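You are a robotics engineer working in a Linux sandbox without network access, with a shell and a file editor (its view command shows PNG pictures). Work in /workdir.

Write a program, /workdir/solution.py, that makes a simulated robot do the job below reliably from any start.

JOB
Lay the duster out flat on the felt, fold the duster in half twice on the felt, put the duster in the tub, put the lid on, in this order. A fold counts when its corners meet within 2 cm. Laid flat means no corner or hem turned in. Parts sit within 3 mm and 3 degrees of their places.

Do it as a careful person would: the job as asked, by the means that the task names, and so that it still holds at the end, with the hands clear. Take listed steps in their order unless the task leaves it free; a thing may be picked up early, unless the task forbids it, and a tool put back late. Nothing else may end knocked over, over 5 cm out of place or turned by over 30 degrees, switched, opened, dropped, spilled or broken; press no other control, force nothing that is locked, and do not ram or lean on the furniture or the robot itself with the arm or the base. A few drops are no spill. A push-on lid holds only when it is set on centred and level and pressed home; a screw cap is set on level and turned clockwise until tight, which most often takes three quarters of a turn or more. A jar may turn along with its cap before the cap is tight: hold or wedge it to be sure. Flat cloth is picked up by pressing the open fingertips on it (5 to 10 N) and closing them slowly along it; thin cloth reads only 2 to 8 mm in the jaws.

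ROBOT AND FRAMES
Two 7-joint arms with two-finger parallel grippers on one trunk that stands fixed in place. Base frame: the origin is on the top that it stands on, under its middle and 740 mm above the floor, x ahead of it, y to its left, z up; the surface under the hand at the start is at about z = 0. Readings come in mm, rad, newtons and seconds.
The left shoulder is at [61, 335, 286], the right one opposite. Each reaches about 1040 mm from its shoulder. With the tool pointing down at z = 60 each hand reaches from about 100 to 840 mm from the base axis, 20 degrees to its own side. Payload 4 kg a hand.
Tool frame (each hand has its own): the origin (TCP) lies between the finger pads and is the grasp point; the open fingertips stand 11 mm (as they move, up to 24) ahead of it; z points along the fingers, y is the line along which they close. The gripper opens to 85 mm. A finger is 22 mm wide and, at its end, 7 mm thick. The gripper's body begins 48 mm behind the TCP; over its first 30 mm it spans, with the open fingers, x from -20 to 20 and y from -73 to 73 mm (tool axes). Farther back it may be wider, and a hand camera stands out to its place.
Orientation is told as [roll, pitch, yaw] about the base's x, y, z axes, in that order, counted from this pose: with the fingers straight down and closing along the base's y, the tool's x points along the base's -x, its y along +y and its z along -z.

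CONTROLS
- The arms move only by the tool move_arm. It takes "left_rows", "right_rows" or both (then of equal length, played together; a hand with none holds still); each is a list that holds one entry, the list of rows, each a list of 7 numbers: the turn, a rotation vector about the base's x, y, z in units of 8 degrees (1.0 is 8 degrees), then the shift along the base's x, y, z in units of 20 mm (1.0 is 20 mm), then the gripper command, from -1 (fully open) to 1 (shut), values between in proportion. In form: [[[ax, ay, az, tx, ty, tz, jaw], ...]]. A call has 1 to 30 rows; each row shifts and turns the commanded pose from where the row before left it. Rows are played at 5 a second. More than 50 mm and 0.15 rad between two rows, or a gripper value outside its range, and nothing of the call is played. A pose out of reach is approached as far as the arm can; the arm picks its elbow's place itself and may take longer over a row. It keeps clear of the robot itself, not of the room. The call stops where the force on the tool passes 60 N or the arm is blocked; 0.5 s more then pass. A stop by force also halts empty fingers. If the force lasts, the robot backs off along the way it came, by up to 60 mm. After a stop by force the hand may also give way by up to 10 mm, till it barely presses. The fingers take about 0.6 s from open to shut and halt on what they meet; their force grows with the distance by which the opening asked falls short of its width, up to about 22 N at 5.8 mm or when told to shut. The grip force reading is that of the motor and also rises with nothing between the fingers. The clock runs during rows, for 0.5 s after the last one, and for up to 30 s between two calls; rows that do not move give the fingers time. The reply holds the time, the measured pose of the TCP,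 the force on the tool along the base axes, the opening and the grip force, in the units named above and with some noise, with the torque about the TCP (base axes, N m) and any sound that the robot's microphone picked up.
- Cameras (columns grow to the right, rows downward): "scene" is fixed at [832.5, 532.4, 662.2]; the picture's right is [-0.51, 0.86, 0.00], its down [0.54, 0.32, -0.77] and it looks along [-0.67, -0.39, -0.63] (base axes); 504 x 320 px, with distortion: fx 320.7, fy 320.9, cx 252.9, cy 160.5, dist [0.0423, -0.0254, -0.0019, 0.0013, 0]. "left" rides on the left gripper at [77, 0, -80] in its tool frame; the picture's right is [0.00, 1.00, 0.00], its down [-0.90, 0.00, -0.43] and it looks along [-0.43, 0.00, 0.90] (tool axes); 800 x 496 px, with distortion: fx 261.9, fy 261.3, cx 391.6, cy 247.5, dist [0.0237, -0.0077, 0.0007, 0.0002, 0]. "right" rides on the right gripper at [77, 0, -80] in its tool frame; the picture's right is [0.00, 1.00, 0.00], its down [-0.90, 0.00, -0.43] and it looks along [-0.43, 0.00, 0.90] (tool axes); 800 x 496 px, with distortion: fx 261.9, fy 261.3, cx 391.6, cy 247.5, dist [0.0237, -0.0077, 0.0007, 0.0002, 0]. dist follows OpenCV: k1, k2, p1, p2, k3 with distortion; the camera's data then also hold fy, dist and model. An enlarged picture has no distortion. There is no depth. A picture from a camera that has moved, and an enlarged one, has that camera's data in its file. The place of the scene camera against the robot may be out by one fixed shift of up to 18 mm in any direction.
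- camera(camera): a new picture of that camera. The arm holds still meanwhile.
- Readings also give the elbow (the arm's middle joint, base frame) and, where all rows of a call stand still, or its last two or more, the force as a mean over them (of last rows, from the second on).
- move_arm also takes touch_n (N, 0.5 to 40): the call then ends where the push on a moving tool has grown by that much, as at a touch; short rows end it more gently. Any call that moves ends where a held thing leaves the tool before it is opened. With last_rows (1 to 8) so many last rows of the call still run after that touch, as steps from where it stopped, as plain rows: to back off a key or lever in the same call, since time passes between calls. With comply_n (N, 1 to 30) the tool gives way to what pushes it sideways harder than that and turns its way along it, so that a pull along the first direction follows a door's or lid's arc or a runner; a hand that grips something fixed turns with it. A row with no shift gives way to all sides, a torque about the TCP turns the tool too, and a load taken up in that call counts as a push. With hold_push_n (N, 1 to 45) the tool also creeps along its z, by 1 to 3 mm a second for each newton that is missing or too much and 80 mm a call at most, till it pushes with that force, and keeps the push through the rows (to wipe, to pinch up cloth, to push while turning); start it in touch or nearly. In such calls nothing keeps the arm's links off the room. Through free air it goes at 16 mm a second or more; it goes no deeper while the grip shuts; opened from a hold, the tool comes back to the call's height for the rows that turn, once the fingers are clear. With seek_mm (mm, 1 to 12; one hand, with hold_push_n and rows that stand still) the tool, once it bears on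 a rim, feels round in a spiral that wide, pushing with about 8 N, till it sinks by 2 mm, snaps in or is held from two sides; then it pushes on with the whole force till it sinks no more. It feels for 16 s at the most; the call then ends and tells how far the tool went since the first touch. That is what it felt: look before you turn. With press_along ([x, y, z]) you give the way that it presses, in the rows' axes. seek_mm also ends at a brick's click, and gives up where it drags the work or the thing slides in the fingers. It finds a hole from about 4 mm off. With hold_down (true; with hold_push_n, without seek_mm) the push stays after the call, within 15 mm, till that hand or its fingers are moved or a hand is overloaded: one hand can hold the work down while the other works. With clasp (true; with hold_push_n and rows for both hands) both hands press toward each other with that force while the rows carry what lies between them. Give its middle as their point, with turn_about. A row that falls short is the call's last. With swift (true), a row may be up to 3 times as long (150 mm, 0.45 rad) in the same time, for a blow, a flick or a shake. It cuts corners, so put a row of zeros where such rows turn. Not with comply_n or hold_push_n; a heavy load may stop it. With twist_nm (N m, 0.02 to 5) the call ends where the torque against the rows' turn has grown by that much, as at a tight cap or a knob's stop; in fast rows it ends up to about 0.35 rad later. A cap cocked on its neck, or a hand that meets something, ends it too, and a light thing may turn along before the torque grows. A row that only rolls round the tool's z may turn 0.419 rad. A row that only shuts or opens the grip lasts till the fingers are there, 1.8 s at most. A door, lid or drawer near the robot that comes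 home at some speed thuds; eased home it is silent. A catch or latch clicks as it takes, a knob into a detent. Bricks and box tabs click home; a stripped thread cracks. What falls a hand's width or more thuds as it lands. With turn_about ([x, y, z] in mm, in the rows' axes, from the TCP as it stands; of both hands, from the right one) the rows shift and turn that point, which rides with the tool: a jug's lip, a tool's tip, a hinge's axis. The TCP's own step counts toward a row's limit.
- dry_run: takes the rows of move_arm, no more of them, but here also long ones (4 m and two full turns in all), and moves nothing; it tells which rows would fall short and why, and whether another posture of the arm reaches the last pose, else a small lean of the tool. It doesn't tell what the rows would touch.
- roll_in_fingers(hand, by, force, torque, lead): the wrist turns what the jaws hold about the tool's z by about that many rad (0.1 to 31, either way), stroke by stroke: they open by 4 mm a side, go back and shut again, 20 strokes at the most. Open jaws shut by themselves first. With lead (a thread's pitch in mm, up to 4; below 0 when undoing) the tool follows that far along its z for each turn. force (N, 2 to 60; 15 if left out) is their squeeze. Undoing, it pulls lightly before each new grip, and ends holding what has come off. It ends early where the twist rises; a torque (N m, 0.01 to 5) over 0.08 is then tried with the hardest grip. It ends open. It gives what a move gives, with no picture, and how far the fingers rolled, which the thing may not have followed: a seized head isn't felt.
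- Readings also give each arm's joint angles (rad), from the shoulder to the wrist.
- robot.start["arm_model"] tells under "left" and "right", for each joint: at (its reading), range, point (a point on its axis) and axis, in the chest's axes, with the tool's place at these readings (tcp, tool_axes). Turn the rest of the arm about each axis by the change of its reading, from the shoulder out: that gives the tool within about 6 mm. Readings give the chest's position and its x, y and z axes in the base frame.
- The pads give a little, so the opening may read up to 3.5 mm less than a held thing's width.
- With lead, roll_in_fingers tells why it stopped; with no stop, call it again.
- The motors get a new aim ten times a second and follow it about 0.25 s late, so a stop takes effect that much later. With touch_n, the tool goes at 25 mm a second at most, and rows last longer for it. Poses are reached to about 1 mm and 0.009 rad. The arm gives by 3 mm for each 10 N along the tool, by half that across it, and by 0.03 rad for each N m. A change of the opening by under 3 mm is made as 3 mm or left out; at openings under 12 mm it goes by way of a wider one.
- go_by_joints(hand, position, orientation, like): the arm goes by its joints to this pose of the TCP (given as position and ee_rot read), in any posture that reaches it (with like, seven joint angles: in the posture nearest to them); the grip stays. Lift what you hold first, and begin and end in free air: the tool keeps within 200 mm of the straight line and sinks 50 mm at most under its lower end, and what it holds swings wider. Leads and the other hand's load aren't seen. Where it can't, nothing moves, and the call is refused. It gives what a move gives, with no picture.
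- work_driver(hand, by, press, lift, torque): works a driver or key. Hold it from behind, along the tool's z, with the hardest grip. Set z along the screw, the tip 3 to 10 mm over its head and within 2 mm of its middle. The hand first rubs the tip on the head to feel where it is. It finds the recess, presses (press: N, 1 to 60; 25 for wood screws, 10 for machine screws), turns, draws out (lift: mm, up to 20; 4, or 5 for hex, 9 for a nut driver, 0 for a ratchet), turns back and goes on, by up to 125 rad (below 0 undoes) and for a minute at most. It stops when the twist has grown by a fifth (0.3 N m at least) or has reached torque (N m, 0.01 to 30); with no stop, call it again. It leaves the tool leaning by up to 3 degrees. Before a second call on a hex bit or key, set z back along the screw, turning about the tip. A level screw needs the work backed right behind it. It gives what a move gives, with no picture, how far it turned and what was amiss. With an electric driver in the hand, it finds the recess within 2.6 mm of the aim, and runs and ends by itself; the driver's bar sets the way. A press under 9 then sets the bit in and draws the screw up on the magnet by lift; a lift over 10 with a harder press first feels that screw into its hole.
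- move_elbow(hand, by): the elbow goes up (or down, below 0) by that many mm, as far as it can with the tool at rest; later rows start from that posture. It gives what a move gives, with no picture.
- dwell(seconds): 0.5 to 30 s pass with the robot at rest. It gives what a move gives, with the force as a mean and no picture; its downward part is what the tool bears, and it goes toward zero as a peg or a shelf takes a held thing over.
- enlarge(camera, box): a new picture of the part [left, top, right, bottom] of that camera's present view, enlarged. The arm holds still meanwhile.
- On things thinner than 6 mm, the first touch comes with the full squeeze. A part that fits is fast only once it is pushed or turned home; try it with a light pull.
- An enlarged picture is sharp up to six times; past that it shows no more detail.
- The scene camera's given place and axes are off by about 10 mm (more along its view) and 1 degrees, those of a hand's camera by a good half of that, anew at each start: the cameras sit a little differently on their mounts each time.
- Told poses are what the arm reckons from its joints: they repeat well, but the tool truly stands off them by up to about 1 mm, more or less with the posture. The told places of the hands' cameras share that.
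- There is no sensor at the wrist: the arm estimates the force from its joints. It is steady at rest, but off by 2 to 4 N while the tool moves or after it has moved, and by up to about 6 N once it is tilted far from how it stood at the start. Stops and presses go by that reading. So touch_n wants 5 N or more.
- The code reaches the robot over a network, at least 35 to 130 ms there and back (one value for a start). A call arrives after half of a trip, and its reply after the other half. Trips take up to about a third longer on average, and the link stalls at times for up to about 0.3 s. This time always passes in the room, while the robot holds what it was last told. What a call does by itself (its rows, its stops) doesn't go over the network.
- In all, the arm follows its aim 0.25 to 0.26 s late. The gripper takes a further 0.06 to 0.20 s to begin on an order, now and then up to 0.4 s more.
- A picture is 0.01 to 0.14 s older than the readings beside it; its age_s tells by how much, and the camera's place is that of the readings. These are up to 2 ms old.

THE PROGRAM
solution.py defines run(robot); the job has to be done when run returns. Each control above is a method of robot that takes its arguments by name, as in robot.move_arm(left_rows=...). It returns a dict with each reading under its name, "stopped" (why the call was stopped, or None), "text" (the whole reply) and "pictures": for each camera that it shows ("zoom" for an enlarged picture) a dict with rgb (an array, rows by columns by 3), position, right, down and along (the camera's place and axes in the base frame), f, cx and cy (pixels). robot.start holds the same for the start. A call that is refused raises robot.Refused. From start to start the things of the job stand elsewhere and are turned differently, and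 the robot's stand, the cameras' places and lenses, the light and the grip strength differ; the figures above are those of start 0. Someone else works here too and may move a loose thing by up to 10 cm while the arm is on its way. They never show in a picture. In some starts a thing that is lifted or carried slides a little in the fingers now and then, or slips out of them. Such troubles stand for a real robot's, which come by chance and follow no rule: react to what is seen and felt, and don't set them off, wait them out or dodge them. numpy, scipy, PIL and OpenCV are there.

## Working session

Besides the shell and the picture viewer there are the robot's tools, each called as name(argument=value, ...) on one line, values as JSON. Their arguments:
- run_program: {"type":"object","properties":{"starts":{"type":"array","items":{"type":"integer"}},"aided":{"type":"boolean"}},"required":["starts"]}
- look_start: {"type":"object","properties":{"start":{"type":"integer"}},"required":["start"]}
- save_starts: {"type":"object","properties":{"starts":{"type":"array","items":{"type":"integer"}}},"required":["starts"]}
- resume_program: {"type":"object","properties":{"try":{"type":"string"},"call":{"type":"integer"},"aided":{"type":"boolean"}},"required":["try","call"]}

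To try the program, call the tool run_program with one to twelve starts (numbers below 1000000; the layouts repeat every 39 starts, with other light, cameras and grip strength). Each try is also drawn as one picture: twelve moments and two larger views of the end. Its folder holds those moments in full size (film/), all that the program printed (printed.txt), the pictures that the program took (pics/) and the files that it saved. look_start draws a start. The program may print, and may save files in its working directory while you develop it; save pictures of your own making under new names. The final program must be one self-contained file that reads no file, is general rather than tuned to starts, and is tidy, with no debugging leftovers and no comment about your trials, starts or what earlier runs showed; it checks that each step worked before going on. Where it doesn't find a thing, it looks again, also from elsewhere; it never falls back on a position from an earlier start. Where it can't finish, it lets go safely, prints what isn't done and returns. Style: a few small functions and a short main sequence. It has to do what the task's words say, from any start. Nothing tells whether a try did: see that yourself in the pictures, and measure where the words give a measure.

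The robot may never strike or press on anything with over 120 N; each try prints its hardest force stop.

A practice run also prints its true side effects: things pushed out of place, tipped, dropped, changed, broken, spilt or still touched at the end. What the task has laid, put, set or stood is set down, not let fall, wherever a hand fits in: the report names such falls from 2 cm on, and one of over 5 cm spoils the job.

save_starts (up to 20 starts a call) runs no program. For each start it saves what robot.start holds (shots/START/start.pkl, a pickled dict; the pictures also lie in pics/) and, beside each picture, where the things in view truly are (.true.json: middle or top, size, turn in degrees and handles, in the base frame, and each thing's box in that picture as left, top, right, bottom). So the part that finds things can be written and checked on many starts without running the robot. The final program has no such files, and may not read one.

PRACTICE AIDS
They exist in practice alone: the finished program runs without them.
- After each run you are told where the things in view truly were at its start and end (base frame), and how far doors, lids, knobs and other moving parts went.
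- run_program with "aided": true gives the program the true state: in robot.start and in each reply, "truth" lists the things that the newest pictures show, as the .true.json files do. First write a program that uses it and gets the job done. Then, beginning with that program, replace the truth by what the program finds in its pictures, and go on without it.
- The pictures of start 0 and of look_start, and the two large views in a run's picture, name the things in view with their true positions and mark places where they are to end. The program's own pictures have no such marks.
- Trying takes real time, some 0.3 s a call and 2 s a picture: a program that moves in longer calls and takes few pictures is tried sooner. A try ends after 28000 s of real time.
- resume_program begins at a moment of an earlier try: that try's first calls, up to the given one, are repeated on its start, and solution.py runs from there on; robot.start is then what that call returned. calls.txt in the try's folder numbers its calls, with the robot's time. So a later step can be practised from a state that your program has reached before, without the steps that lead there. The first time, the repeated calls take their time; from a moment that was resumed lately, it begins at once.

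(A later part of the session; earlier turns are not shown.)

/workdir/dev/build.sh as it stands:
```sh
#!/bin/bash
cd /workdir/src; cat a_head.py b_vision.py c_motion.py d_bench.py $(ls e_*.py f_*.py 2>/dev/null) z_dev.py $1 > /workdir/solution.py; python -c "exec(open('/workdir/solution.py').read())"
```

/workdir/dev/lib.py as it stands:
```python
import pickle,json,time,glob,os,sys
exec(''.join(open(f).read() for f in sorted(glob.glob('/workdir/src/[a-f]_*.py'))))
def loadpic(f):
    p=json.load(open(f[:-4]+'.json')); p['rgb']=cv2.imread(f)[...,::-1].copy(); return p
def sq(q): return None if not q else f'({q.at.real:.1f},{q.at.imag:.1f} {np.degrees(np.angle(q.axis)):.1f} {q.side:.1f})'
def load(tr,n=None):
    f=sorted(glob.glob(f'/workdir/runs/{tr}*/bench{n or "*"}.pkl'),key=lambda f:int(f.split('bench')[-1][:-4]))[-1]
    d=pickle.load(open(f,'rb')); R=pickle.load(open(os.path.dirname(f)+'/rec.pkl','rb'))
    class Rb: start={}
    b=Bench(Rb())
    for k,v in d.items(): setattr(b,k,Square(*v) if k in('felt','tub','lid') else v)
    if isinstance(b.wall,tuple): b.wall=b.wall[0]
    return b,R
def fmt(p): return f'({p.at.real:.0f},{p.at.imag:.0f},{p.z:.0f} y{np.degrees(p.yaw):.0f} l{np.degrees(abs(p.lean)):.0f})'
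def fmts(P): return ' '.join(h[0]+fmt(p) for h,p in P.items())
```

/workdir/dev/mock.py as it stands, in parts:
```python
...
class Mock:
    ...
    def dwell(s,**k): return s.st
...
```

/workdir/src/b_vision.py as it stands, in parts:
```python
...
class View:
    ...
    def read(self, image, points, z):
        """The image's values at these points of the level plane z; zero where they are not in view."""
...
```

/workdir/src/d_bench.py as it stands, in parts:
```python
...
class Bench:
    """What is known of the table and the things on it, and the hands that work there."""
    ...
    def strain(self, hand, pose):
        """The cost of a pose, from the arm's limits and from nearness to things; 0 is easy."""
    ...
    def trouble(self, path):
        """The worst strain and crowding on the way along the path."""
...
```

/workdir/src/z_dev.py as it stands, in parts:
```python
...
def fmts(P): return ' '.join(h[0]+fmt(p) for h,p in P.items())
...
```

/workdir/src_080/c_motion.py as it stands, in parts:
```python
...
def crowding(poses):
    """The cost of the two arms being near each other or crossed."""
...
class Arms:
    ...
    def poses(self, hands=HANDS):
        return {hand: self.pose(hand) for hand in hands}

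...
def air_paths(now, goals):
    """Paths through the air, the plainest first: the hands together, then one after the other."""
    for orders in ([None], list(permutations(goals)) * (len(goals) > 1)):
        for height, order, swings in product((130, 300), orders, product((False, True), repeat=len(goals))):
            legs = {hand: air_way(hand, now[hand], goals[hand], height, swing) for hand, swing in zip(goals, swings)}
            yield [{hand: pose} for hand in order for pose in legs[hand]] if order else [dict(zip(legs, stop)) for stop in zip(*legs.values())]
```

View /workdir/view/m.png

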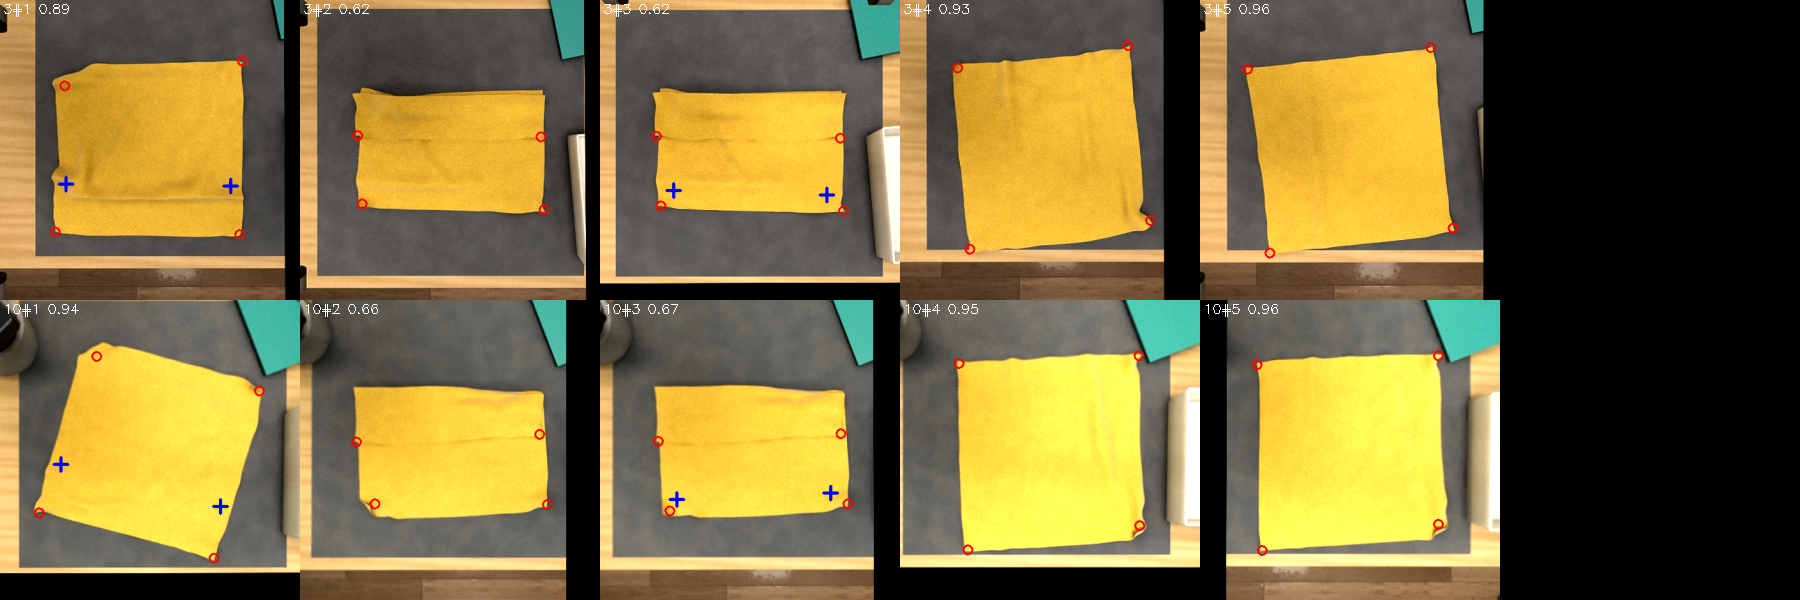

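```bash
cd /workdir; grep -n -A12 -E "def (hem_grips|spreading_moves|corner_grip|hem_moves)" src_080/e_cloth.py | cut -c1-220 | head -60; grep -n WIDTH src_080/e_cloth.py | head -5; PACK=1 W=200 C=9 python dev/rec.py 080 3,10,6
```

```text
166:def corner_grip(corner):
167-    return Grip(corner.at + corner.inward * np.clip(29 - corner.blunt, 18, 27), corner.inward)
168-
169-
170-def plan_lays(bench):
171-    """Plans how the duster is laid on the felt: from one corner, and from a hem so that two hands reach another hem."""
172-    def regrip(middle, way):
173-        for extra, hem in ((0, -way), (1, 1j * way), (1, -1j * way)):
174-            outward = hem * unit(1 + np.array([1j, -1j]))
175-            yield extra + pinch_stances(bench, [Grip(middle + 178 * out, -out) for out in outward])[0][0] / 2
176-
177-    def onward(middle, way):
178-        costs = regrip(middle, way)
--
195:def spreading_moves(ring, drape, hem, last_held):
196-    """(doubt, move)s: both ends of a straight side for two hands; a corner or any point of the outline for one."""
197-    corners, moves = corners_of(ring), []
198-    for a, b, stray in sides_of(ring, corners):
199-        length = abs(b.at - a.at)
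200-        if 190 < length < 315:
201-            lesser, greater = sorted(map(falseness, (a, b)))
202-            doubt = lesser + greater / 2 + max(0, 290 - length) / 40 + stray / 12
203-            doubt += 2 * sum(abs(corner.at - at) < 75 for corner in (a, b) for at in last_held) * (len(last_held) - 1)
204-            moves.append((doubt, Move([corner_grip(a), corner_grip(b)], -1j * unit(b.at - a.at), hem)))
205-    for corner in corners:
206-        doubt = 7 + max(0, corner.angle - 1.7) / 0.3 + max(0, corner.blunt) / 8 - abs(corner.at - ring.mean()) / 150
207-        moves.append((doubt, Move([corner_grip(corner)], -corner.inward, drape)))
163:CORNER_WIDTH = 38
233:    hover(bench, poses, [CORNER_WIDTH] * 2, path, ring if nearly_flat else None)
234:    pinch(bench, poses, 6, [grip.inward * (CORNER_WIDTH / 2 - 2) for grip in move.grips])
240:    wipe_off(bench, CORNER_WIDTH + 6)
```

View /workdir/view/m.png

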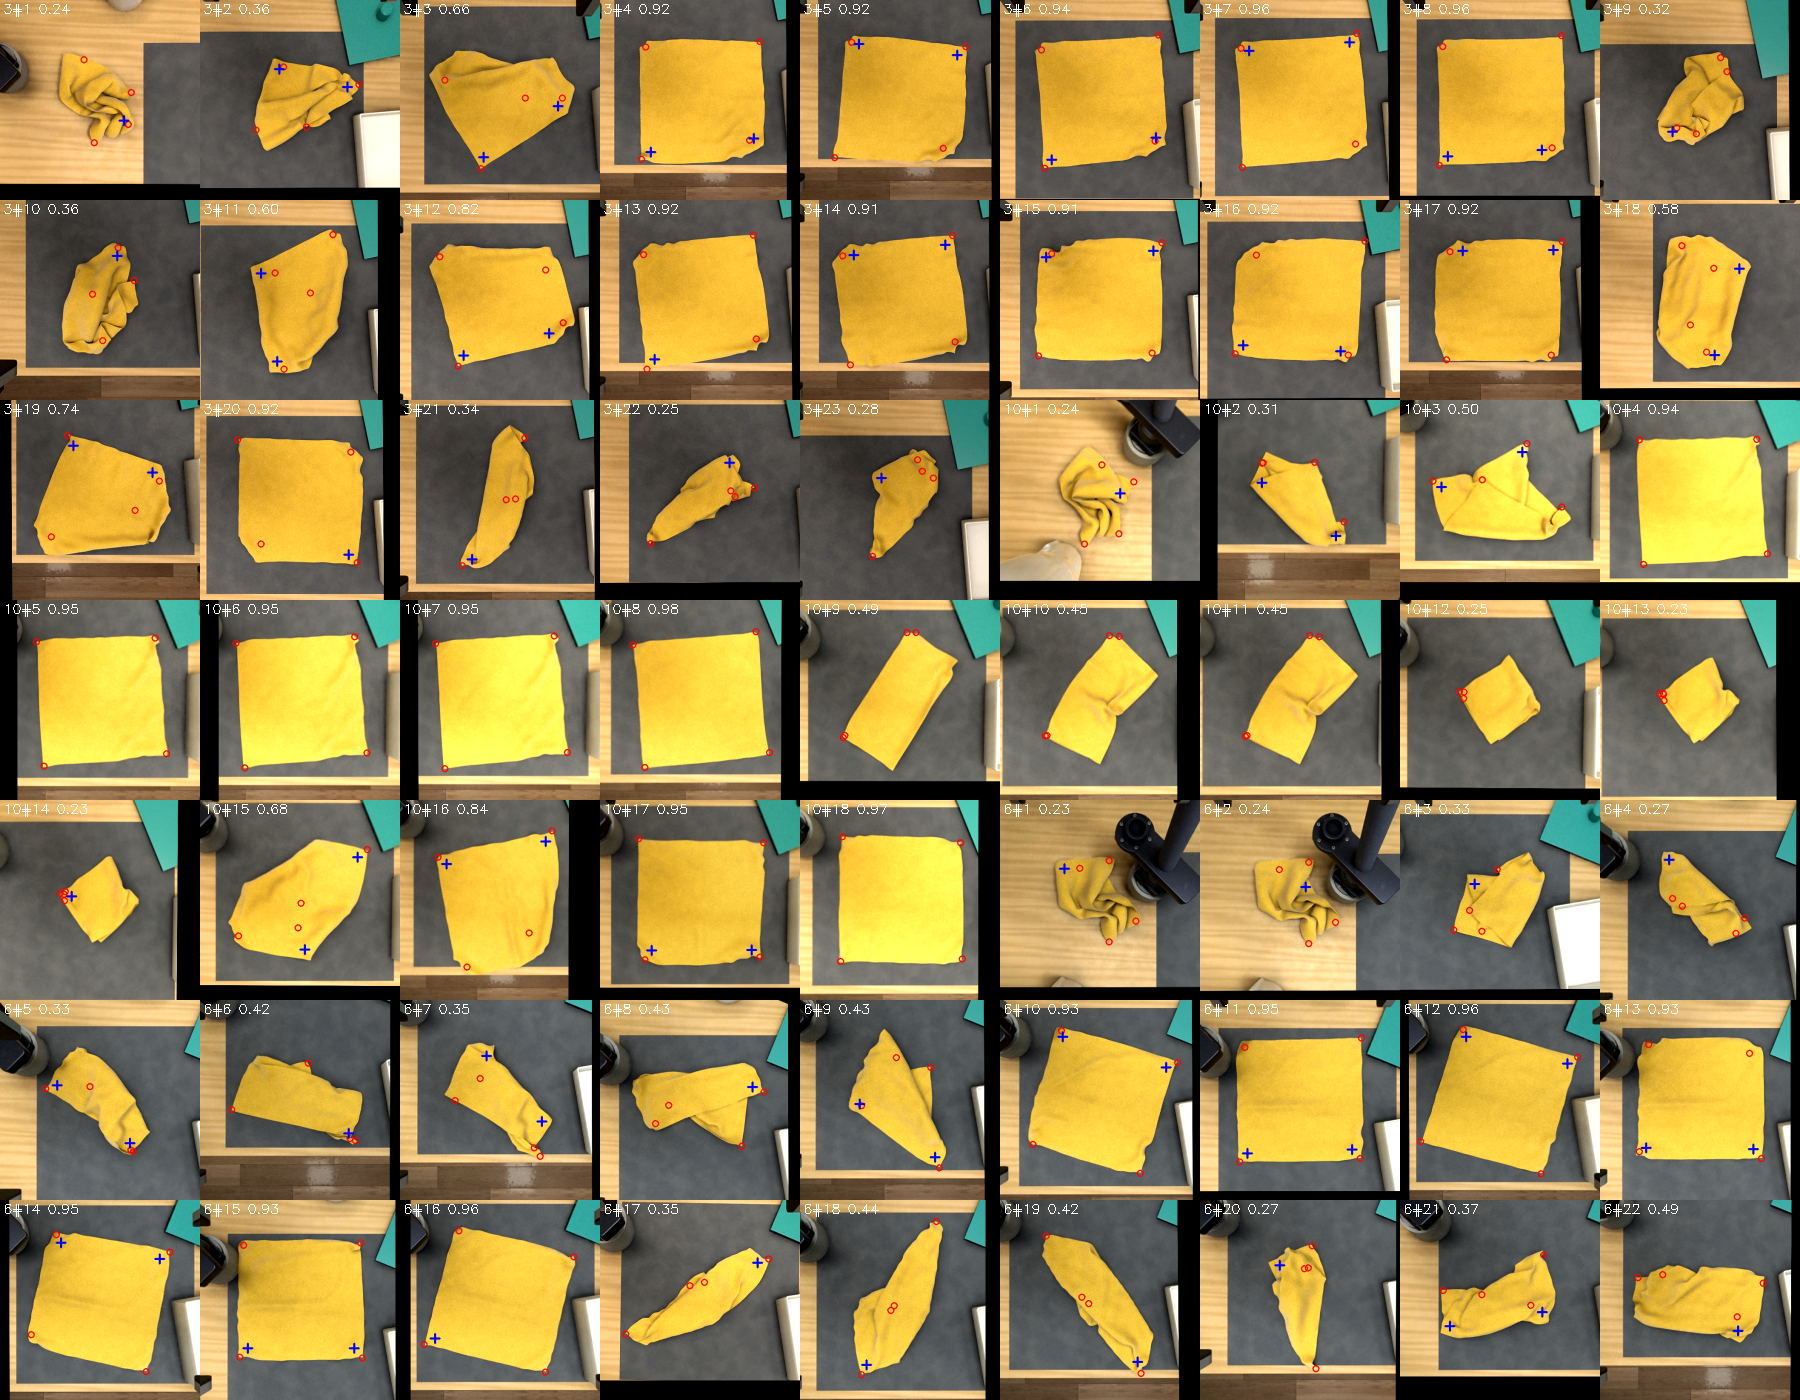

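```bash
cd /workdir; grep -a -n -A32 '#13 ' runs/096_start6/log.txt | cut -c1-420; echo ======; grep -a -A14 '#1 ' runs/096_start5/log.txt | cut -c1-260; echo =====; grep -a -B8 -A3 'hitch: there is no way' runs/096_start0/log.txt runs/096_start5/log.txt | cut -d- -f2- | cut -c1-240
```

```text
75:[914] #13 n252 t505 area 0.275 open 0.28 [(113, -4), (99, 1), (96, 1), (86, 7), (131, -2)]
76-[915]   move V0 doubt 6.5 r(273,-59,0 y-105 l0) l(139,-20,0 y-285 l7) -> r(414,66,2 y-134 l0) l(317,167,2 y-314 l7) 1.2s
77-[939]   pinched n 258 [('l', 2.3, (3.9), 6.0), ('r', 2.0, (2.8), 7.3)]
78-[943]   tried [('r', 2.0), ('l', 2.3)]
79-[945] 260 dry left  row 14: the arm would meet the other arm; short by 11.0 mm a
80-[945] 260 dry right row 1: the arm would meet the other arm; short by 30.0 mm an
81-[947] 261 dry right row 1: the arm would meet the other arm; short by 30.0 mm an
82-[947] hitch: there is no way to lay the duster from this hold ['fold_and_stow', 'flatten', 'spread', 'hang'] 261
83-[947] HITCH 261 there is no way to lay the duster from this hold
84-[957] hitch: no clear way for the right and left arm ['look_down', 'view_from', 'go', 'travel'] 266
85-[957] hitch: no clear way for the left arm ['look_down', 'view_from', 'go', 'travel'] 266
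86-[957] hitch: no clear way for the right and left arm ['look_down', 'view_from', 'go', 'travel'] 266
87-[957] hitch: no clear way for the left arm ['look_down', 'view_from', 'go', 'travel'] 266
88-[958] hitch: no clear way for the right and left arm ['look_down', 'view_from', 'go', 'travel'] 266
89-[958] hitch: no clear way for the left arm ['look_down', 'view_from', 'go', 'travel'] 266
90-[958] hitch: no clear way for the right and left arm ['look_down', 'view_from', 'go', 'travel'] 266
91-[958] hitch: no clear way for the left arm ['look_down', 'view_from', 'go', 'travel'] 266
92-[958] hitch: no hand gets to look there ['outline', 'look_down', 'look_down', 'view_from'] 266
93-[958] HITCH 266 no hand gets to look there
94-[960] 268 STOP row 1 (left hand): the force on the tool passed its limit at 68 N (the readings are from 
95-[961] hitch: no clear way for the right and left arm ['look_down', 'view_from', 'go', 'travel'] 270
96-[961] hitch: no clear way for the left arm ['look_down', 'view_from', 'go', 'travel'] 270
97-[962] hitch: no clear way for the right and left arm ['look_down', 'view_from', 'go', 'travel'] 270
98-[962] hitch: no clear way for the left arm ['look_down', 'view_from', 'go', 'travel'] 270
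99-[962] hitch: no clear way for the right and left arm ['look_down', 'view_from', 'go', 'travel'] 270
100-[962] hitch: no clear way for the left arm ['look_down', 'view_from', 'go', 'travel'] 270
101-[963] hitch: no clear way for the right and left arm ['look_down', 'view_from', 'go', 'travel'] 270
102-[963] hitch: no clear way for the left arm ['look_down', 'view_from', 'go', 'travel'] 270
103-[963] hitch: no hand gets to look there ['outline', 'look_down', 'look_down', 'view_from'] 270
104-[963] HITCH 270 no hand gets to look there
105-[965] hitch: no clear way for the right and left arm ['look_down', 'view_from', 'go', 'travel'] 273
106-[965] hitch: no clear way for the left arm ['look_down', 'view_from', 'go', 'travel'] 273
107-[966] hitch: no clear way for the right and left arm ['look_down', 'view_from', 'go', 'travel'] 273
======
[52] #1 n22 t38 area 0.249 open 0.27 7
[59]   move V1 doubt 7.2 l(-30,-135,0 y-265 l0) r(-200,-169,0 y8 l1) -> l(277,208,2 y-250 l14) r(121,132,2 y23 l1) 5.5s
[59] hitch: no clear way for the left and right arm ['spread', 'hover', 'go', 'travel'] 23
[67] hitch: no clear way for the left and right arm ['spread', 'hover', 'go', 'travel'] 27
[67] HITCH 27 no clear way for the left and right arm
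[75] #2 n33 t56 area 0.250 open 0.27 7
[76]   move V1 doubt 16.1 r(-102,-132,0 y-45 l7) -> r(421,23,2 y-195 l0) 0.3s
[76] hitch: no clear way for the right and left arm ['spread', 'hover', 'go', 'travel'] 33
[82] hitch: no clear way for the right and left arm ['spread', 'hover', 'go', 'travel'] 37
[82] HITCH 37 no clear way for the right and left arm
[90] #3 n43 t68 area 0.239 open 0.27 8
[90]   move V1 doubt 19.2 r(-101,-131,0 y-42 l7) -> r(421,23,2 y-195 l0) 0.1s
[91] hitch: no clear way for the right and left arm ['spread', 'hover', 'go', 'travel'] 43
[97] hitch: no clear way for the right and left arm ['spread', 'hover', 'go', 'travel'] 47
[97] HITCH 47 no clear way for the right and left arm
=====
[384] 114 STOP row 11 (left hand): the held thing left the tool; the commanded pose is now the measured 
[415] #5 n126 t245 area 0.278 open 0.29 [(61, 7), (94, 1), (48, 6), (80, 0), (102, 2)]
[416]   move V0 doubt 2.1 l(224,26,0 y-219 l0) r(145,-103,0 y-219 l14) -> l(219,159,2 y-225 l14) r(127,39,2 y-225 l7) 0.3s
[454]   pinched n 131 [('l', 3.7, (2.9), 8.3), ('r', 3.1, (4.1), 8.1)]
[467]   tried [('l', 3.1), ('r', 2.7)]
[470] 133 dry right row 9: joint 1 at its end (1 is at the shoulder); short by 1
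[474] 134 dry left  row 5: the arm would meet the other arm; short by 74.0 mm an
[474] 134 dry right row 6: the arm would meet the other arm; short by 20.0 mm an
runs/096_start0/log.txt:[474] hitch: there is no way to lay the duster from this hold ['fold_and_stow', 'flatten', 'spread', 'hang'] 134
[474] HITCH 134 there is no way to lay the duster from this hold
[501] hitch: the right hand did not get there: None ['view_from', 'go', 'travel', 'follow'] 141 t: 273.1 | left_position: [437.0, 342.3, 231.3] | left_ee_rot: [-0.075, -0.04, 3.142] | left_contact_force: [-0.3, 0.3, -1.5] | left_ft_torque: 
[507] #6 n148 t278 area 0.256 open 0.28 6
-
[573] 158 touch row 13 (right hand)
[575]   stretch 0 226->268 6.1 3.1
[605]   wipe [('l', 6.1, '(358,217,4 y-164 l7)'), ('r', 3.1, '(98,151,3 y-164 l0)')]
[638] #7 n180 t346 area 0.295 open 0.31 [(89, 2), (79, 6), (139, 2), (147, -1), (34, 7)]
[641]   move V0 doubt 4.1 r(115,143,0 y-151 l1) l(266,95,0 y-290 l0) -> r(312,-133,2 y-85 l1) l(418,-16,2 y-225 l0) 3.1s
[642] hitch: no clear way for the right and left arm ['spread', 'hover', 'go', 'travel'] 180
[665]   pinched n 190 [('l', 2.4, (1.2), 6.6), ('r', 2.7, (1.2), 8.2)]
[668]   tried [('r', 2.7), ('l', 2.4)]
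runs/096_start0/log.txt:[668] hitch: there is no way to lay the duster from this hold ['fold_and_stow', 'flatten', 'spread', 'hang'] 191
[668] HITCH 191 there is no way to lay the duster from this hold
[678] hitch: no clear way for the left and right arm ['look_down', 'view_from', 'go', 'travel'] 196
[687] #8 n203 t396 area 0.293 open 0.31 [(85, 1), (80, 7), (136, 2), (145, -3), (27, 20)]
-
[1303]   wipe [('r', 2.5, '(290,-154,3 y-91 l0)'), ('l', 2.1, '(442,5,3 y-182 l0)')]
[1319] #23 n396 t756 area 0.732 open 0.73 7
[1320]   move V0 doubt 5.6 l(274,93,0 y-217 l0) r(188,-24,0 y-37 l0) -> l(172,220,2 y-225 l27) r(70,116,2 y-45 l0) 1.4s
[1326] 399 elbow right [148.1, -183.9, 671.1]
[1338]   pinched n 402 [('l', 2.1, (1.6), 9.9), ('r', 2.1, (1.4), 9.0)]
[1342]   tried [('l', 2.1), ('r', 2.1)]
[1344] 404 dry right row 5: the arm would meet the other arm; short by 57.0 mm an
[1346] 405 dry right row 11: the arm would meet the other arm; short by 74.0 mm a
runs/096_start5/log.txt:[1346] hitch: there is no way to lay the duster from this hold ['fold_and_stow', 'flatten', 'spread', 'hang'] 405
[1346] HITCH 405 there is no way to lay the duster from this hold
[1356] 411 dry right row 2: the arm would meet the other arm; short by 102.0 mm a
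[1357] 412 dry right row 2: the arm would meet the other arm; short by 102.0 mm a
```

```bash
cd /workdir; grep -a -A24 '#2 ' runs/096_start7/log.txt | cut -c1-300;  grep -a -h 'STOP\|slipped' runs/096_start0/log.txt | cut -c1-200; sed -n '1,3p' runs/096_start6/calls.txt | cut -c1-300; cat dev/mock.py | head -70
```

```text
[193] #2 n44 t104 area 0.208 open 0.22 [(42, 0), (105, 4), (74, 14)]
[193]   move V1 doubt 3.0 r(554,134,0 y-73 l1) l(516,304,0 y-133 l1) -> r(578,122,2 y-124 l1) l(688,257,2 y-185 l1) 0.3s
[212]   pinched n 49 [('l', 3.5, (1.9), 9.0), ('r', 2.6, (2.3), 8.3)]
[216]   tried [('r', 2.6), ('l', 3.2)]
[227] hitch: the duster slipped out of the fingers ['flatten', 'spread', 'hang', 'follow'] 52
[227] HITCH 52 the duster slipped out of the fingers
[237] 54 STOP row 11 (right hand): the force on the tool passed its limit at 60 N (the readings are fro
[237] hitch: the right hand did not get there: stopped in row 11 (right hand): the force on the tool passed its limit at 60 N (the readings are from after the stop); the commanded pose is now the measured one ['set_down', 'go', 'travel', 'follow'] 54 t: 125.7 | left_position: [337.9, 592.9, 255.2] |
[245] 58 STOP row 9 (left hand): the force on the tool passed its limit at 81 N (the readings are from 
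[245] hitch: the duster slipped out of the fingers ['set_down', 'go', 'travel', 'follow'] 58
[277] #3 n66 t149 area 0.294 open 0.31 [(138, 1), (133, 2), (113, 3), (55, 12), (91, 3)]
[278]   move V1 doubt 14.7 l(340,344,0 y-93 l14) r(312,150,0 y-145 l0) -> l(535,442,2 y-128 l0) r(400,301,2 y-181 l7) 0.7s
[299]   pinched n 71 [('l', 3.2, (2.7), 6.7), ('r', 1.6, (1.0), 9.0)]
[307]   wipe [('l', 2.6, '(340,342,5 y-93 l14)'), ('r', 1.6, '(316,166,4 y-145 l0)')]
[319] hitch: the pinch did not hold ['flatten', 'spread', 'try_hold', 'try_hold'] 75
[319]   tried [('l', 2.6), ('r', 1.6)]
[319] HITCH 75 the pinch did not hold
[326] #4 n83 t178 area 0.299 open 0.32 [(120, 3), (115, 4), (142, -3), (61, 6), (91, 3)]
[326]   move V1 doubt 19.8 l(315,130,0 y-322 l0) -> l(562,161,2 y-255 l0) 0.0s
[332] 86 elbow left [233.0, 282.1, 665.9]
[355]   pinched n 89 [('l', 1.9, (1.8), 8.1)]
[359]   tried [('l', 1.9)]
[390]   wipe [('l', 1.9, '(562,161,3 y-255 l0)')]
[405] #5 n99 t221 area 0.350 open 0.36 6
[406]   move V1 doubt 1.9 r(556,167,0 y-74 l7) l(581,403,0 y-129 l0) -> r(549,105,2 y-113 l0) l(716,274,2 y-168 l0) 1.1s
[165] hitch: the duster slipped out of the fingers ['fold_and_stow', 'flatten', 'spread', 'follow'] 49
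[165] HITCH 49 the duster slipped out of the fingers
[376] hitch: the duster slipped out of the fingers ['flatten', 'spread', 'hang', 'follow'] 112
[376] HITCH 112 the duster slipped out of the fingers
[384] 114 STOP row 11 (left hand): the held thing left the tool; the commanded pose is now the measured 
[737] hitch: the duster slipped out of the fingers ['flatten', 'spread', 'hang', 'follow'] 216
[737] HITCH 216 the duster slipped out of the fingers
[746] 218 STOP row 11 (right hand): the held thing left the tool; the commanded pose is now the measured
[1273] hitch: the duster slipped out of the fingers ['flatten', 'spread', 'hang', 'follow'] 387
[1273] HITCH 387 the duster slipped out of the fingers
[1277] 389 STOP row 5 (right hand): the held thing left the tool; the commanded pose is now the measured 
1 0.1 s camera
2 0.2 s camera
3 0.4 s camera
# kinematic stand-in robot with a painted table, to catch plain errors
import pickle,json,sys,numpy as np,cv2
from scipy.spatial.transform import Rotation as R
class Mock:
    class Refused(Exception): pass
    def __init__(s,n):
        s.start=pickle.load(open(f'/workdir/shots/{n}/start.pkl','rb')); s.st=dict(s.start); s.T={t['name']:t for t in json.load(open(f'/workdir/shots/{n}/pics/000_scene.true.json'))['things']}
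        c=complex(*s.T['duster']['centre'][:2]); s.cloth=c+np.array([90,40+70j,-90+30j,-60-60j,30-70j]); s.lays=0; s.T={k:dict(v) for k,v in s.T.items()}
    def paint(s,p):
        H,W=p['rgb'].shape[:2]; v,u=np.mgrid[:H,:W]; d=((u-p['cx'])/p['f'])[...,None]*p['right']+((v-p['cy'])/p['f'])[...,None]*p['down']+p['along']
        def at(z): t=(z-p['position'][2])/np.minimum(d[...,2],-1e-3); return p['position'][0]+t*d[...,0]+1j*(p['position'][1]+t*d[...,1])
        def loc(n,z): t=s.T[n]; return (at(z)-complex(*t.get('top',t.get('centre'))[:2]))*np.exp(-1j*np.radians(t['yaw']))
        box=lambda q,h:(abs(q.real)<h)&(abs(q.imag)<h)
        im=np.zeros((H,W,3),np.uint8)+np.uint8([70,50,40]); q=loc('felt',0); im[(q.imag>-225)&(q.imag<540)&(abs(q.real)<800)]=200,165,113; im[box(q,210)]=98,99,100
        a=at(2); m=np.ones((H,W),bool)
        for i in range(len(s.cloth)): m&=((a-s.cloth[i-1])/(s.cloth[i]-s.cloth[i-1])).imag>0
        im[m]=200,165,80; im[box(loc('tub lid',s.T['tub lid'].get('z',10)),96)]=50,150,140
        if 'z' not in s.T['tub lid']: im[box(loc('tub',50),95)]=225,225,222
        p=dict(p,rgb=cv2.GaussianBlur(im,(0,0),0.8)); p.pop('dist',None); return p
    def cam(s,c):
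        p=dict(s.start['pictures'][c])
        if c!='scene':
            M=R.from_euler('xyz',s.st[c+'_ee_rot']).as_matrix()@np.diag([-1,1,-1])
            p.update(position=s.st[c+'_position']+M@[77,0,-80],right=M@[0,1,0],down=M@[-.9023,0,-.431],along=M@[-.431,0,.9023])
        return p
    def camera(s,camera): return {'pictures':{camera:s.paint(s.cam(camera))}}
    def enlarge(s,camera,box):
        p=s.cam(camera); k=800/(box[2]-box[0]); p.update(f=p['f']*k,fy=p['f']*k,cx=(p['cx']-box[0])*k,cy=(p['cy']-box[1])*k); return {'pictures':{'zoom':s.paint(p)}}
    def dry_run(s,**k): return {}
    def move_elbow(s,**k): return s.st
    def dwell(s,**k): return s.st
    def move_arm(s,**k):
        s.st=st=dict(s.st); stop='touch_n' in k and len(k)==3 and st['left_position'][2]>200
        for h,sh,sg in (('left',61+335j,-1),('right',61-335j,1)):
            for r in k.get(h+'_rows',[[]])[0][:2 if stop else 99]:
                assert len(r)==7 and np.linalg.norm(r[3:6])*20<=50 and np.linalg.norm(r[:3])*np.radians(8)<=0.15 and abs(r[6])<=1,r
                st[h+'_position']=np.array(st[h+'_position'])+20*np.array(r[3:6]); rot=R.from_rotvec(np.radians(8)*np.array(r[:3]))*R.from_euler('xyz',st[h+'_ee_rot']); st[h+'_ee_rot']=rot.as_euler('xyz')
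                was=st[h+'_opening']; st[h+'_opening']=max((1-r[6])*42.5,2.0)
                if was<3<st[h+'_opening'] and h==[x for x in ('left','right') if x+'_rows' in k][0]: s.lays+=1; s.laid()
            p=st[h+'_position']; b=np.angle(complex(*p[:2])-sh); j=list(st[h+'_joint angles']); j[6]=sg*np.angle(np.exp(1j*(st[h+'_ee_rot'][2]-b+np.pi))); st[h+'_joint angles']=j; st[h+'_elbow']=[sh.real,sh.imag,700]
        st['stopped']='touch' if stop else None; return st
    def laid(s):
        f=s.T['felt']; c=complex(*f['top'][:2]); a=np.exp(1j*np.radians(f['yaw'])); sqr=np.array([1+1j,-1+1j,-1-1j,1-1j])
        shapes=[np.array([200,-20+90j,-200,-20-90j]),np.array([148+148j,-148+148j,-148-100j,-100-148j,148-148j]),148.5*sqr,148.5*sqr.real+74j*sqr.imag,74*sqr]
        s.cloth=c+a*(-40+shapes[min(s.lays-1,4)])
if __name__=='__main__':
    g={}; exec(compile(open('/workdir/solution.py').read(),'solution.py','exec'),g)
    import os; os.chdir('/tmp')
    for n in sys.argv[1:]: print('== start',n); g['run'](Mock(int(n)))
```

```bash
cd /workdir; grep -a 'did not get there' runs/096_start7/log.txt runs/096_start0/log.txt | cut -c1-1200; ls runs/096_start6/film runs/096_start7/film; python - <<'E'
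import pickle
s=pickle.load(open('/workdir/shots/3/start.pkl','rb'))
for h in ('left','right'):
    m=s['arm_model'][h]; print(h, m if not isinstance(m,dict) else {k:v for k,v in m.items()})
E
```

```text
runs/096_start7/log.txt:[237] hitch: the right hand did not get there: stopped in row 11 (right hand): the force on the tool passed its limit at 60 N (the readings are from after the stop); the commanded pose is now the measured one ['set_down', 'go', 'travel', 'follow'] 54 t: 125.7 | left_position: [337.9, 592.9, 255.2] | left_ee_rot: [0.014, -0.005, -2.396] | left_contact_force: [2.3, 0.0, 0.3] | left_ft_torque: [-0.14, 0.24, -0.07] | left_opening: 1.6 | left_gripper_force: 21.5 | left_joint angles: [-0.656, 0.234, 0.145, 1.766, -0.052, 1.15, 0.073] | left_elbow: [134.2, 393.9, 695.0] | right_position: [490.1, 331.7, 167.2] | right_ee_rot: [-0.037, 0.32, -2.155] | right_contact_force: [1.3, -1.1, -1.0] | right_ft_torque: [0.12, 0.17, 0.14] | right_opening: 1.9 | right_gripper_force: 22.3 | right_joint angles: [1.051, 1.117, 0.342, 0.497, -0.375, 1.239, 0.113] | right_elbow: [253.0, -4.1, 469.0] | left joints allow a turn about the tool's z of: [3.142, -3.316] | right joints allow a turn about the tool's z of: [3.316, -3.142] | chest position: [-0.3, 0.0, 285.9] | chest axes: [[1.0, 0.0, -0.0001], [0.0, 1.0, 0.0], [0.0001, 0.0, 1.0]] | stops so far: 1, the
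runs/096_start0/log.txt:[501] hitch: the right hand did not get there: None ['view_from', 'go', 'travel', 'follow'] 141 t: 273.1 | left_position: [437.0, 342.3, 231.3] | left_ee_rot: [-0.075, -0.04, 3.142] | left_contact_force: [-0.3, 0.3, -1.5] | left_ft_torque: [-0.12, 0.08, -0.12] | left_opening: 45.2 | left_gripper_force: 0.0 | left_joint angles: [0.234, 0.274, 0.267, 1.806, 0.003, 1.11, 0.024] | left_elbow: [172.7, 309.0, 691.0] | right_position: [199.7, -61.3, 343.7] | right_ee_rot: [-0.108, -0.002, 2.343] | right_contact_force: [1.5, 0.8, -0.9] | right_ft_torque: [-0.14, 0.17, -0.07] | right_opening: 85.3 | right_gripper_force: 0.1 | right_joint angles: [1.103, -0.093, -0.017, 1.834, 0.035, 1.297, -1.929] | right_elbow: [47.0, -366.9, 705.1] | left joints allow a turn about the tool's z of: [4.189, -4.363] | right joints allow a turn about the tool's z of: [1.047, -5.061] | chest position: [0.0, -0.1, 285.8] | chest axes: [[1.0, 0.0, 0.0], [0.0, 1.0, 0.0], [0.0, 0.0, 1.0]]
runs/096_start6/film:
00_0s.png
01_42s.png
02_65s.png
03_112s.png
04_148s.png
05_216s.png
06_268s.png
07_373s.png
08_440s.png
09_608s.png
10_713s.png
11_802s.png

runs/096_start7/film:
00_0s.png
01_19s.png
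02_85s.png
03_110s.png
04_139s.png
05_178s.png
06_256s.png
07_322s.png
08_402s.png
09_503s.png
10_692s.png
11_807s.png
left {'at': [-0.66253, 0.37769, 0.0658, 1.41494, -0.02513, 1.35019, -2.41205], 'range': [[-3.05433, 3.05433], [-2.19911, 2.19911], [-3.05433, 3.05433], [0.03491, 2.53073], [-3.05433, 3.05433], [-2.04204, 2.04204], [-3.05433, 3.05433]], 'point': [[60.0, 330.0, -128.3], [56.7, 334.2, 0.0], [113.9, 387.0, 195.6], [179.3, 429.9, 391.0], [335.2, 560.6, 345.2], [412.4, 629.4, 321.9], [412.5, 629.2, 154.5]], 'axis': [[0.0, 0.0, -1.0], [-0.6151, 0.7885, 0.0], [0.2908, 0.2268, 0.9295], [-0.662, 0.7492, 0.0243], [0.7276, 0.65, -0.2191], [-0.6663, 0.7457, -0.0003], [0.0, -0.0004, -1.0]], 'slides': [False, False, False, False, False, False, False], 'tcp': [412.5, 629.1, 12.4], 'tool_axes': [[-1.0, 0.0004, 0.0], [0.0004, 1.0, -0.0004], [0.0, -0.0004, -1.0]]}
right {'at': [0.80495, 0.39846, -0.00401, 1.51495, 0.00175, 1.22836, 2.33159], 'range': [[-3.05433, 3.05433], [-2.19911, 2.19911], [-3.05433, 3.05433], [0.03491, 2.53073], [-3.05433, 3.05433], [-2.04204, 2.04204], [-3.05433, 3.05433]], 'point': [[60.0, -330.0, -128.3], [63.9, -333.7, 0.0], [125.1, -279.3, 193.9], [177.0, -216.0, 387.8], [307.9, -69.6, 317.8], [376.6, 2.8, 282.2], [376.5, 2.8, 114.8]], 'axis': [[0.0, 0.0, 1.0], [-0.7208, 0.6931, 0.0], [-0.269, -0.2797, -0.9216], [-0.7234, 0.6905, 0.0015], [-0.6499, -0.6817, 0.336], [-0.7238, 0.69, -0.0001], [0.0001, 0.0003, 1.0]], 'slides': [False, False, False, False, False, False, False], 'tcp': [376.4, 2.8, -27.3], 'tool_axes': [[-1.0, 0.0007, 0.0001], [0.0007, 1.0, -0.0003], [-0.0001, -0.0003, -1.0]]}
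```

View /workdir/runs/096_start6/film.png

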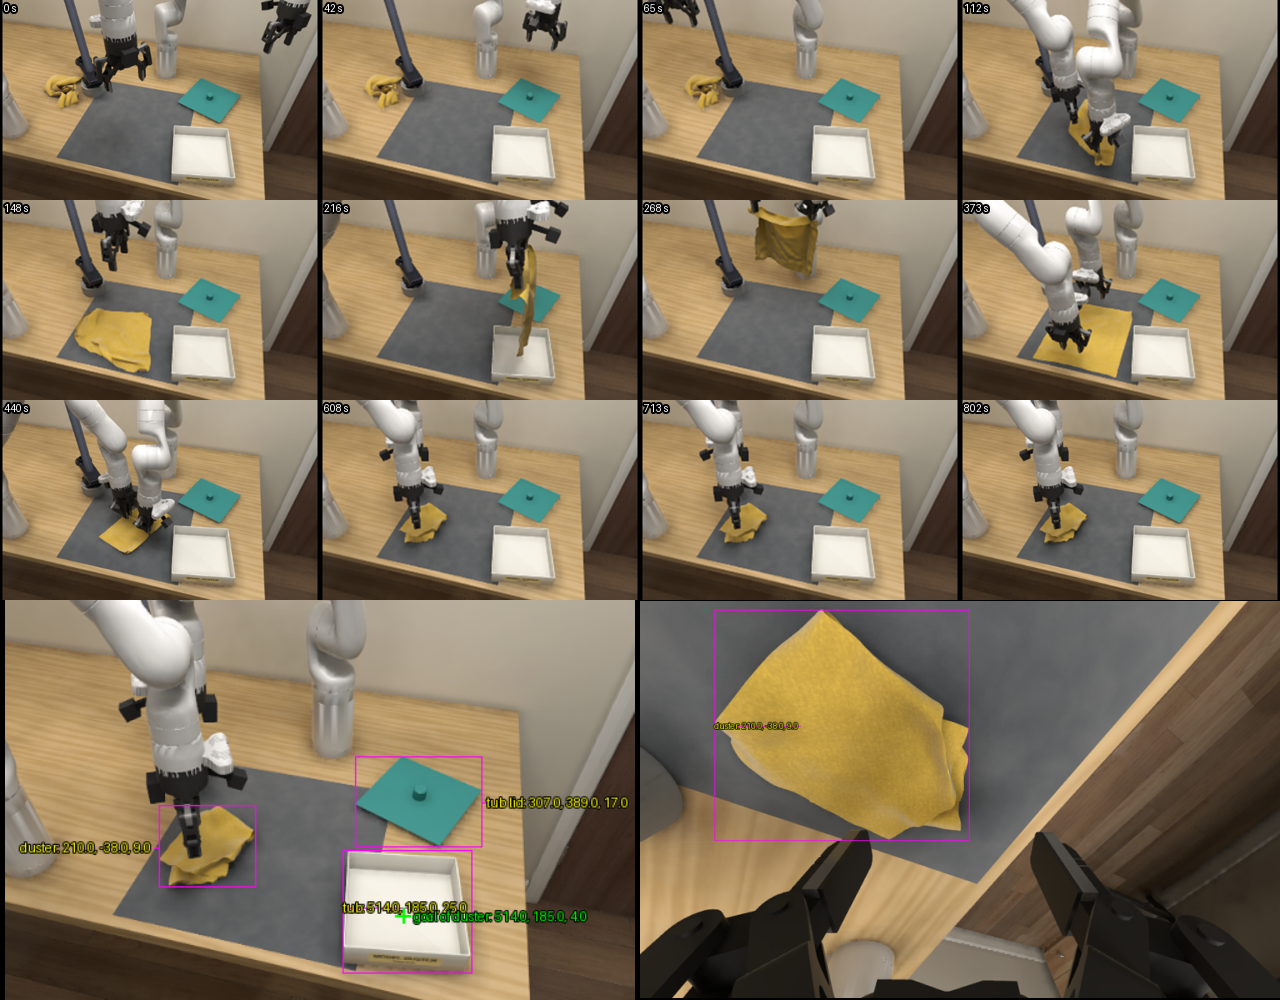

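```bash
cd /workdir; python - <<'E'
import cv2,numpy as np
a=cv2.imread('runs/096_start6/film/11_802s.png'); b=cv2.imread('runs/096_start6/film/05_216s.png'); c=cv2.imread('runs/096_start6/film/00_0s.png'); d=cv2.imread('runs/096_start6/film/08_440s.png'); print(a.shape)
H,W=a.shape[:2]
def cr(im,x0,x1,y0,y1): im=im[int(y0*H):int(y1*H),int(x0*W):int(x1*W)]; im=(255*(im/255.)**0.7).astype(np.uint8); return cv2.resize(im,(450,int(450*im.shape[0]/im.shape[1])),interpolation=cv2.INTER_CUBIC)[:600]
ims=[cr(a,.1,.5,0,.84),cr(b,.45,.85,0,.84),cr(c,.2,.6,0,.84),cr(d,.25,.65,0,.84)]
h=min(i.shape[0] for i in ims); cv2.imwrite('view/m.png',np.hstack([i[:h] for i in ims]))
E
```

```text
(400, 640, 3)
```

View /workdir/view/m.png

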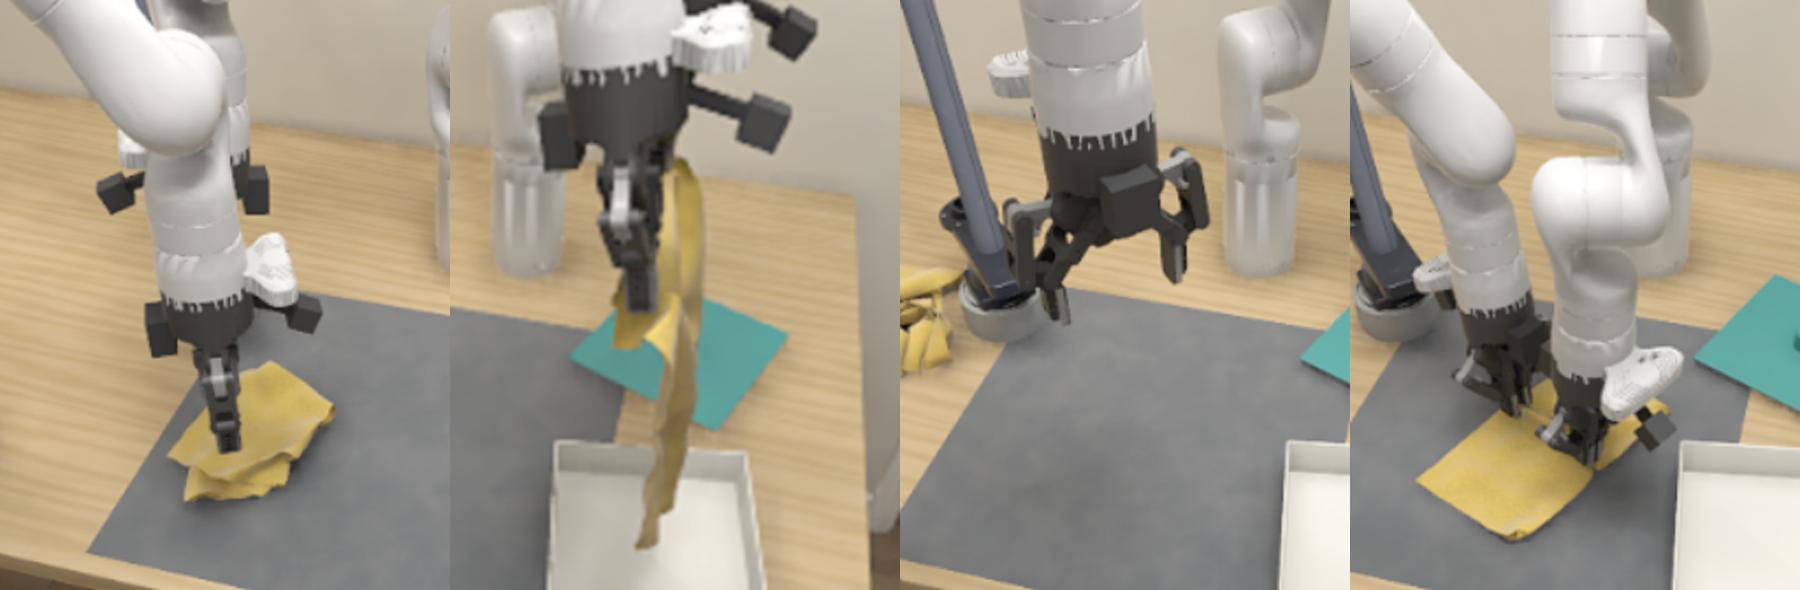

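```bash
cd /workdir; python - <<'E'
p='dev/mock.py'; s=open(p).read()
s=s.replace("    def dwell(s,**k): return s.st","    def dwell(s,**k):\n        s.st=dict(s.st,t=s.st['t']+30); s.n=getattr(s,'n',0)+1\n        if s.n>int(os.environ.get('N',3)): raise SystemError('enough')\n        return s.st")
s=s.replace("import pickle,json,sys","import os,pickle,json,sys")
open(p,'w').write(s)
E
cat > /tmp/dbg.py <<'E'
_tv=Bench.travel
def tv(b,goals):
    try: return _tv(b,goals)
    except Hitch:
        now=b.arms.poses(); print('FAIL now',fmts(now),'goals',fmts(goals))
        bound = max(crowding({**now, **ends}) + sum(b.strain(hand, ends[hand]) for hand in goals) for ends in (now, goals))
        print(' bound',round(bound,1),sorted(round(b.trouble(p)) for p in air_paths(now,goals))[:5],{h:sorted(round(b.trouble(p)) for p in air_paths(now,{h:goals[h]})) for h in goals}); raise
Bench.travel=tv
E
bash dev/build.sh /tmp/dbg.py; rm -f /tmp/log.txt; N=3 timeout 400 python dev/mock.py 5 6 0 2>&1 | cut -c1-250; grep -a 'move' /tmp/log.txt | cut -c1-200
```

```text
== start 5
FAIL now l(-98,-159,300 y-225 l0) r(428,-433,230 y-195 l0) goals r(-161,-147,70 y-27 l0) l(330,604,230 y-135 l0)
 bound 0.0 [23, 54, 76, 76, 85] {'right': [125, 125, 132, 222], 'left': [0, 0, 474, 522]}
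FAIL now l(159,-32,230 y-255 l0) r(428,-433,230 y-195 l0) goals r(-161,-147,70 y-27 l0) l(330,604,230 y-135 l0)
 bound 0.0 [23, 23, 23, 23, 76] {'right': [76, 88, 94, 132], 'left': [0, 0, 4, 13]}
[14] HITCH 27 no clear way for the right and left arm
[15] HITCH 40 the pinch took nothing
[15] EXC SystemError('enough') [('run', 1468), ('fold_and_stow', 1343), ('flatten', 1048), ('has_time', 483), ('g', 1491), ('dwell', 33)]
[15] end t 90.0 calls 44 [(0.19), (0.18)]
== start 6
[27] HITCH 39 the pinch took nothing
[27] HITCH 57 the pinch took nothing
[27] EXC SystemError('enough') [('run', 1468), ('fold_and_stow', 1343), ('flatten', 1048), ('has_time', 483), ('g', 1491), ('dwell', 33)]
[27] end t 90.0 calls 62 [(0.19), (0.18), (0.18), (0.4)]
== start 0
[39] HITCH 30 the pinch took nothing
[40] HITCH 50 the pinch took nothing
[40] EXC SystemError('enough') [('run', 1468), ('fold_and_stow', 1343), ('flatten', 1048), ('has_time', 483), ('g', 1491), ('dwell', 33)]
[40] end t 90.0 calls 55 [(0.19), (0.18), (0.18), (0.4), (0.19), (0.4)]
[13]   move V1 doubt 10.2 r(-161,-147,0 y-27 l0) -> r(103,107,2 y-15 l0) 5.3s
[15]   move V1 doubt 16.8 l(-46,-159,0 y-183 l0) -> l(421,21,2 y-195 l0) 0.2s
[26]   move V1 doubt 10.2 l(-122,-94,0 y-207 l14) -> l(287,206,2 y-285 l14) 4.4s
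[27]   move V1 doubt 3.0 r(263,-19,0 y-47 l0) l(353,157,0 y-135 l13) -> r(291,-122,2 y-70 l0) l(442,6,2 y-158 l0) 0.3s
[38]   move V1 doubt 10.2 r(-60,-144,0 y-27 l14) -> r(421,-31,2 y-195 l0) 6.0s
[40]   move V1 doubt 3.1 r(262,-22,0 y-47 l0) l(347,149,0 y-135 l0) -> r(295,-138,2 y-70 l0) l(438,-13,2 y-157 l0) 0.8s
```

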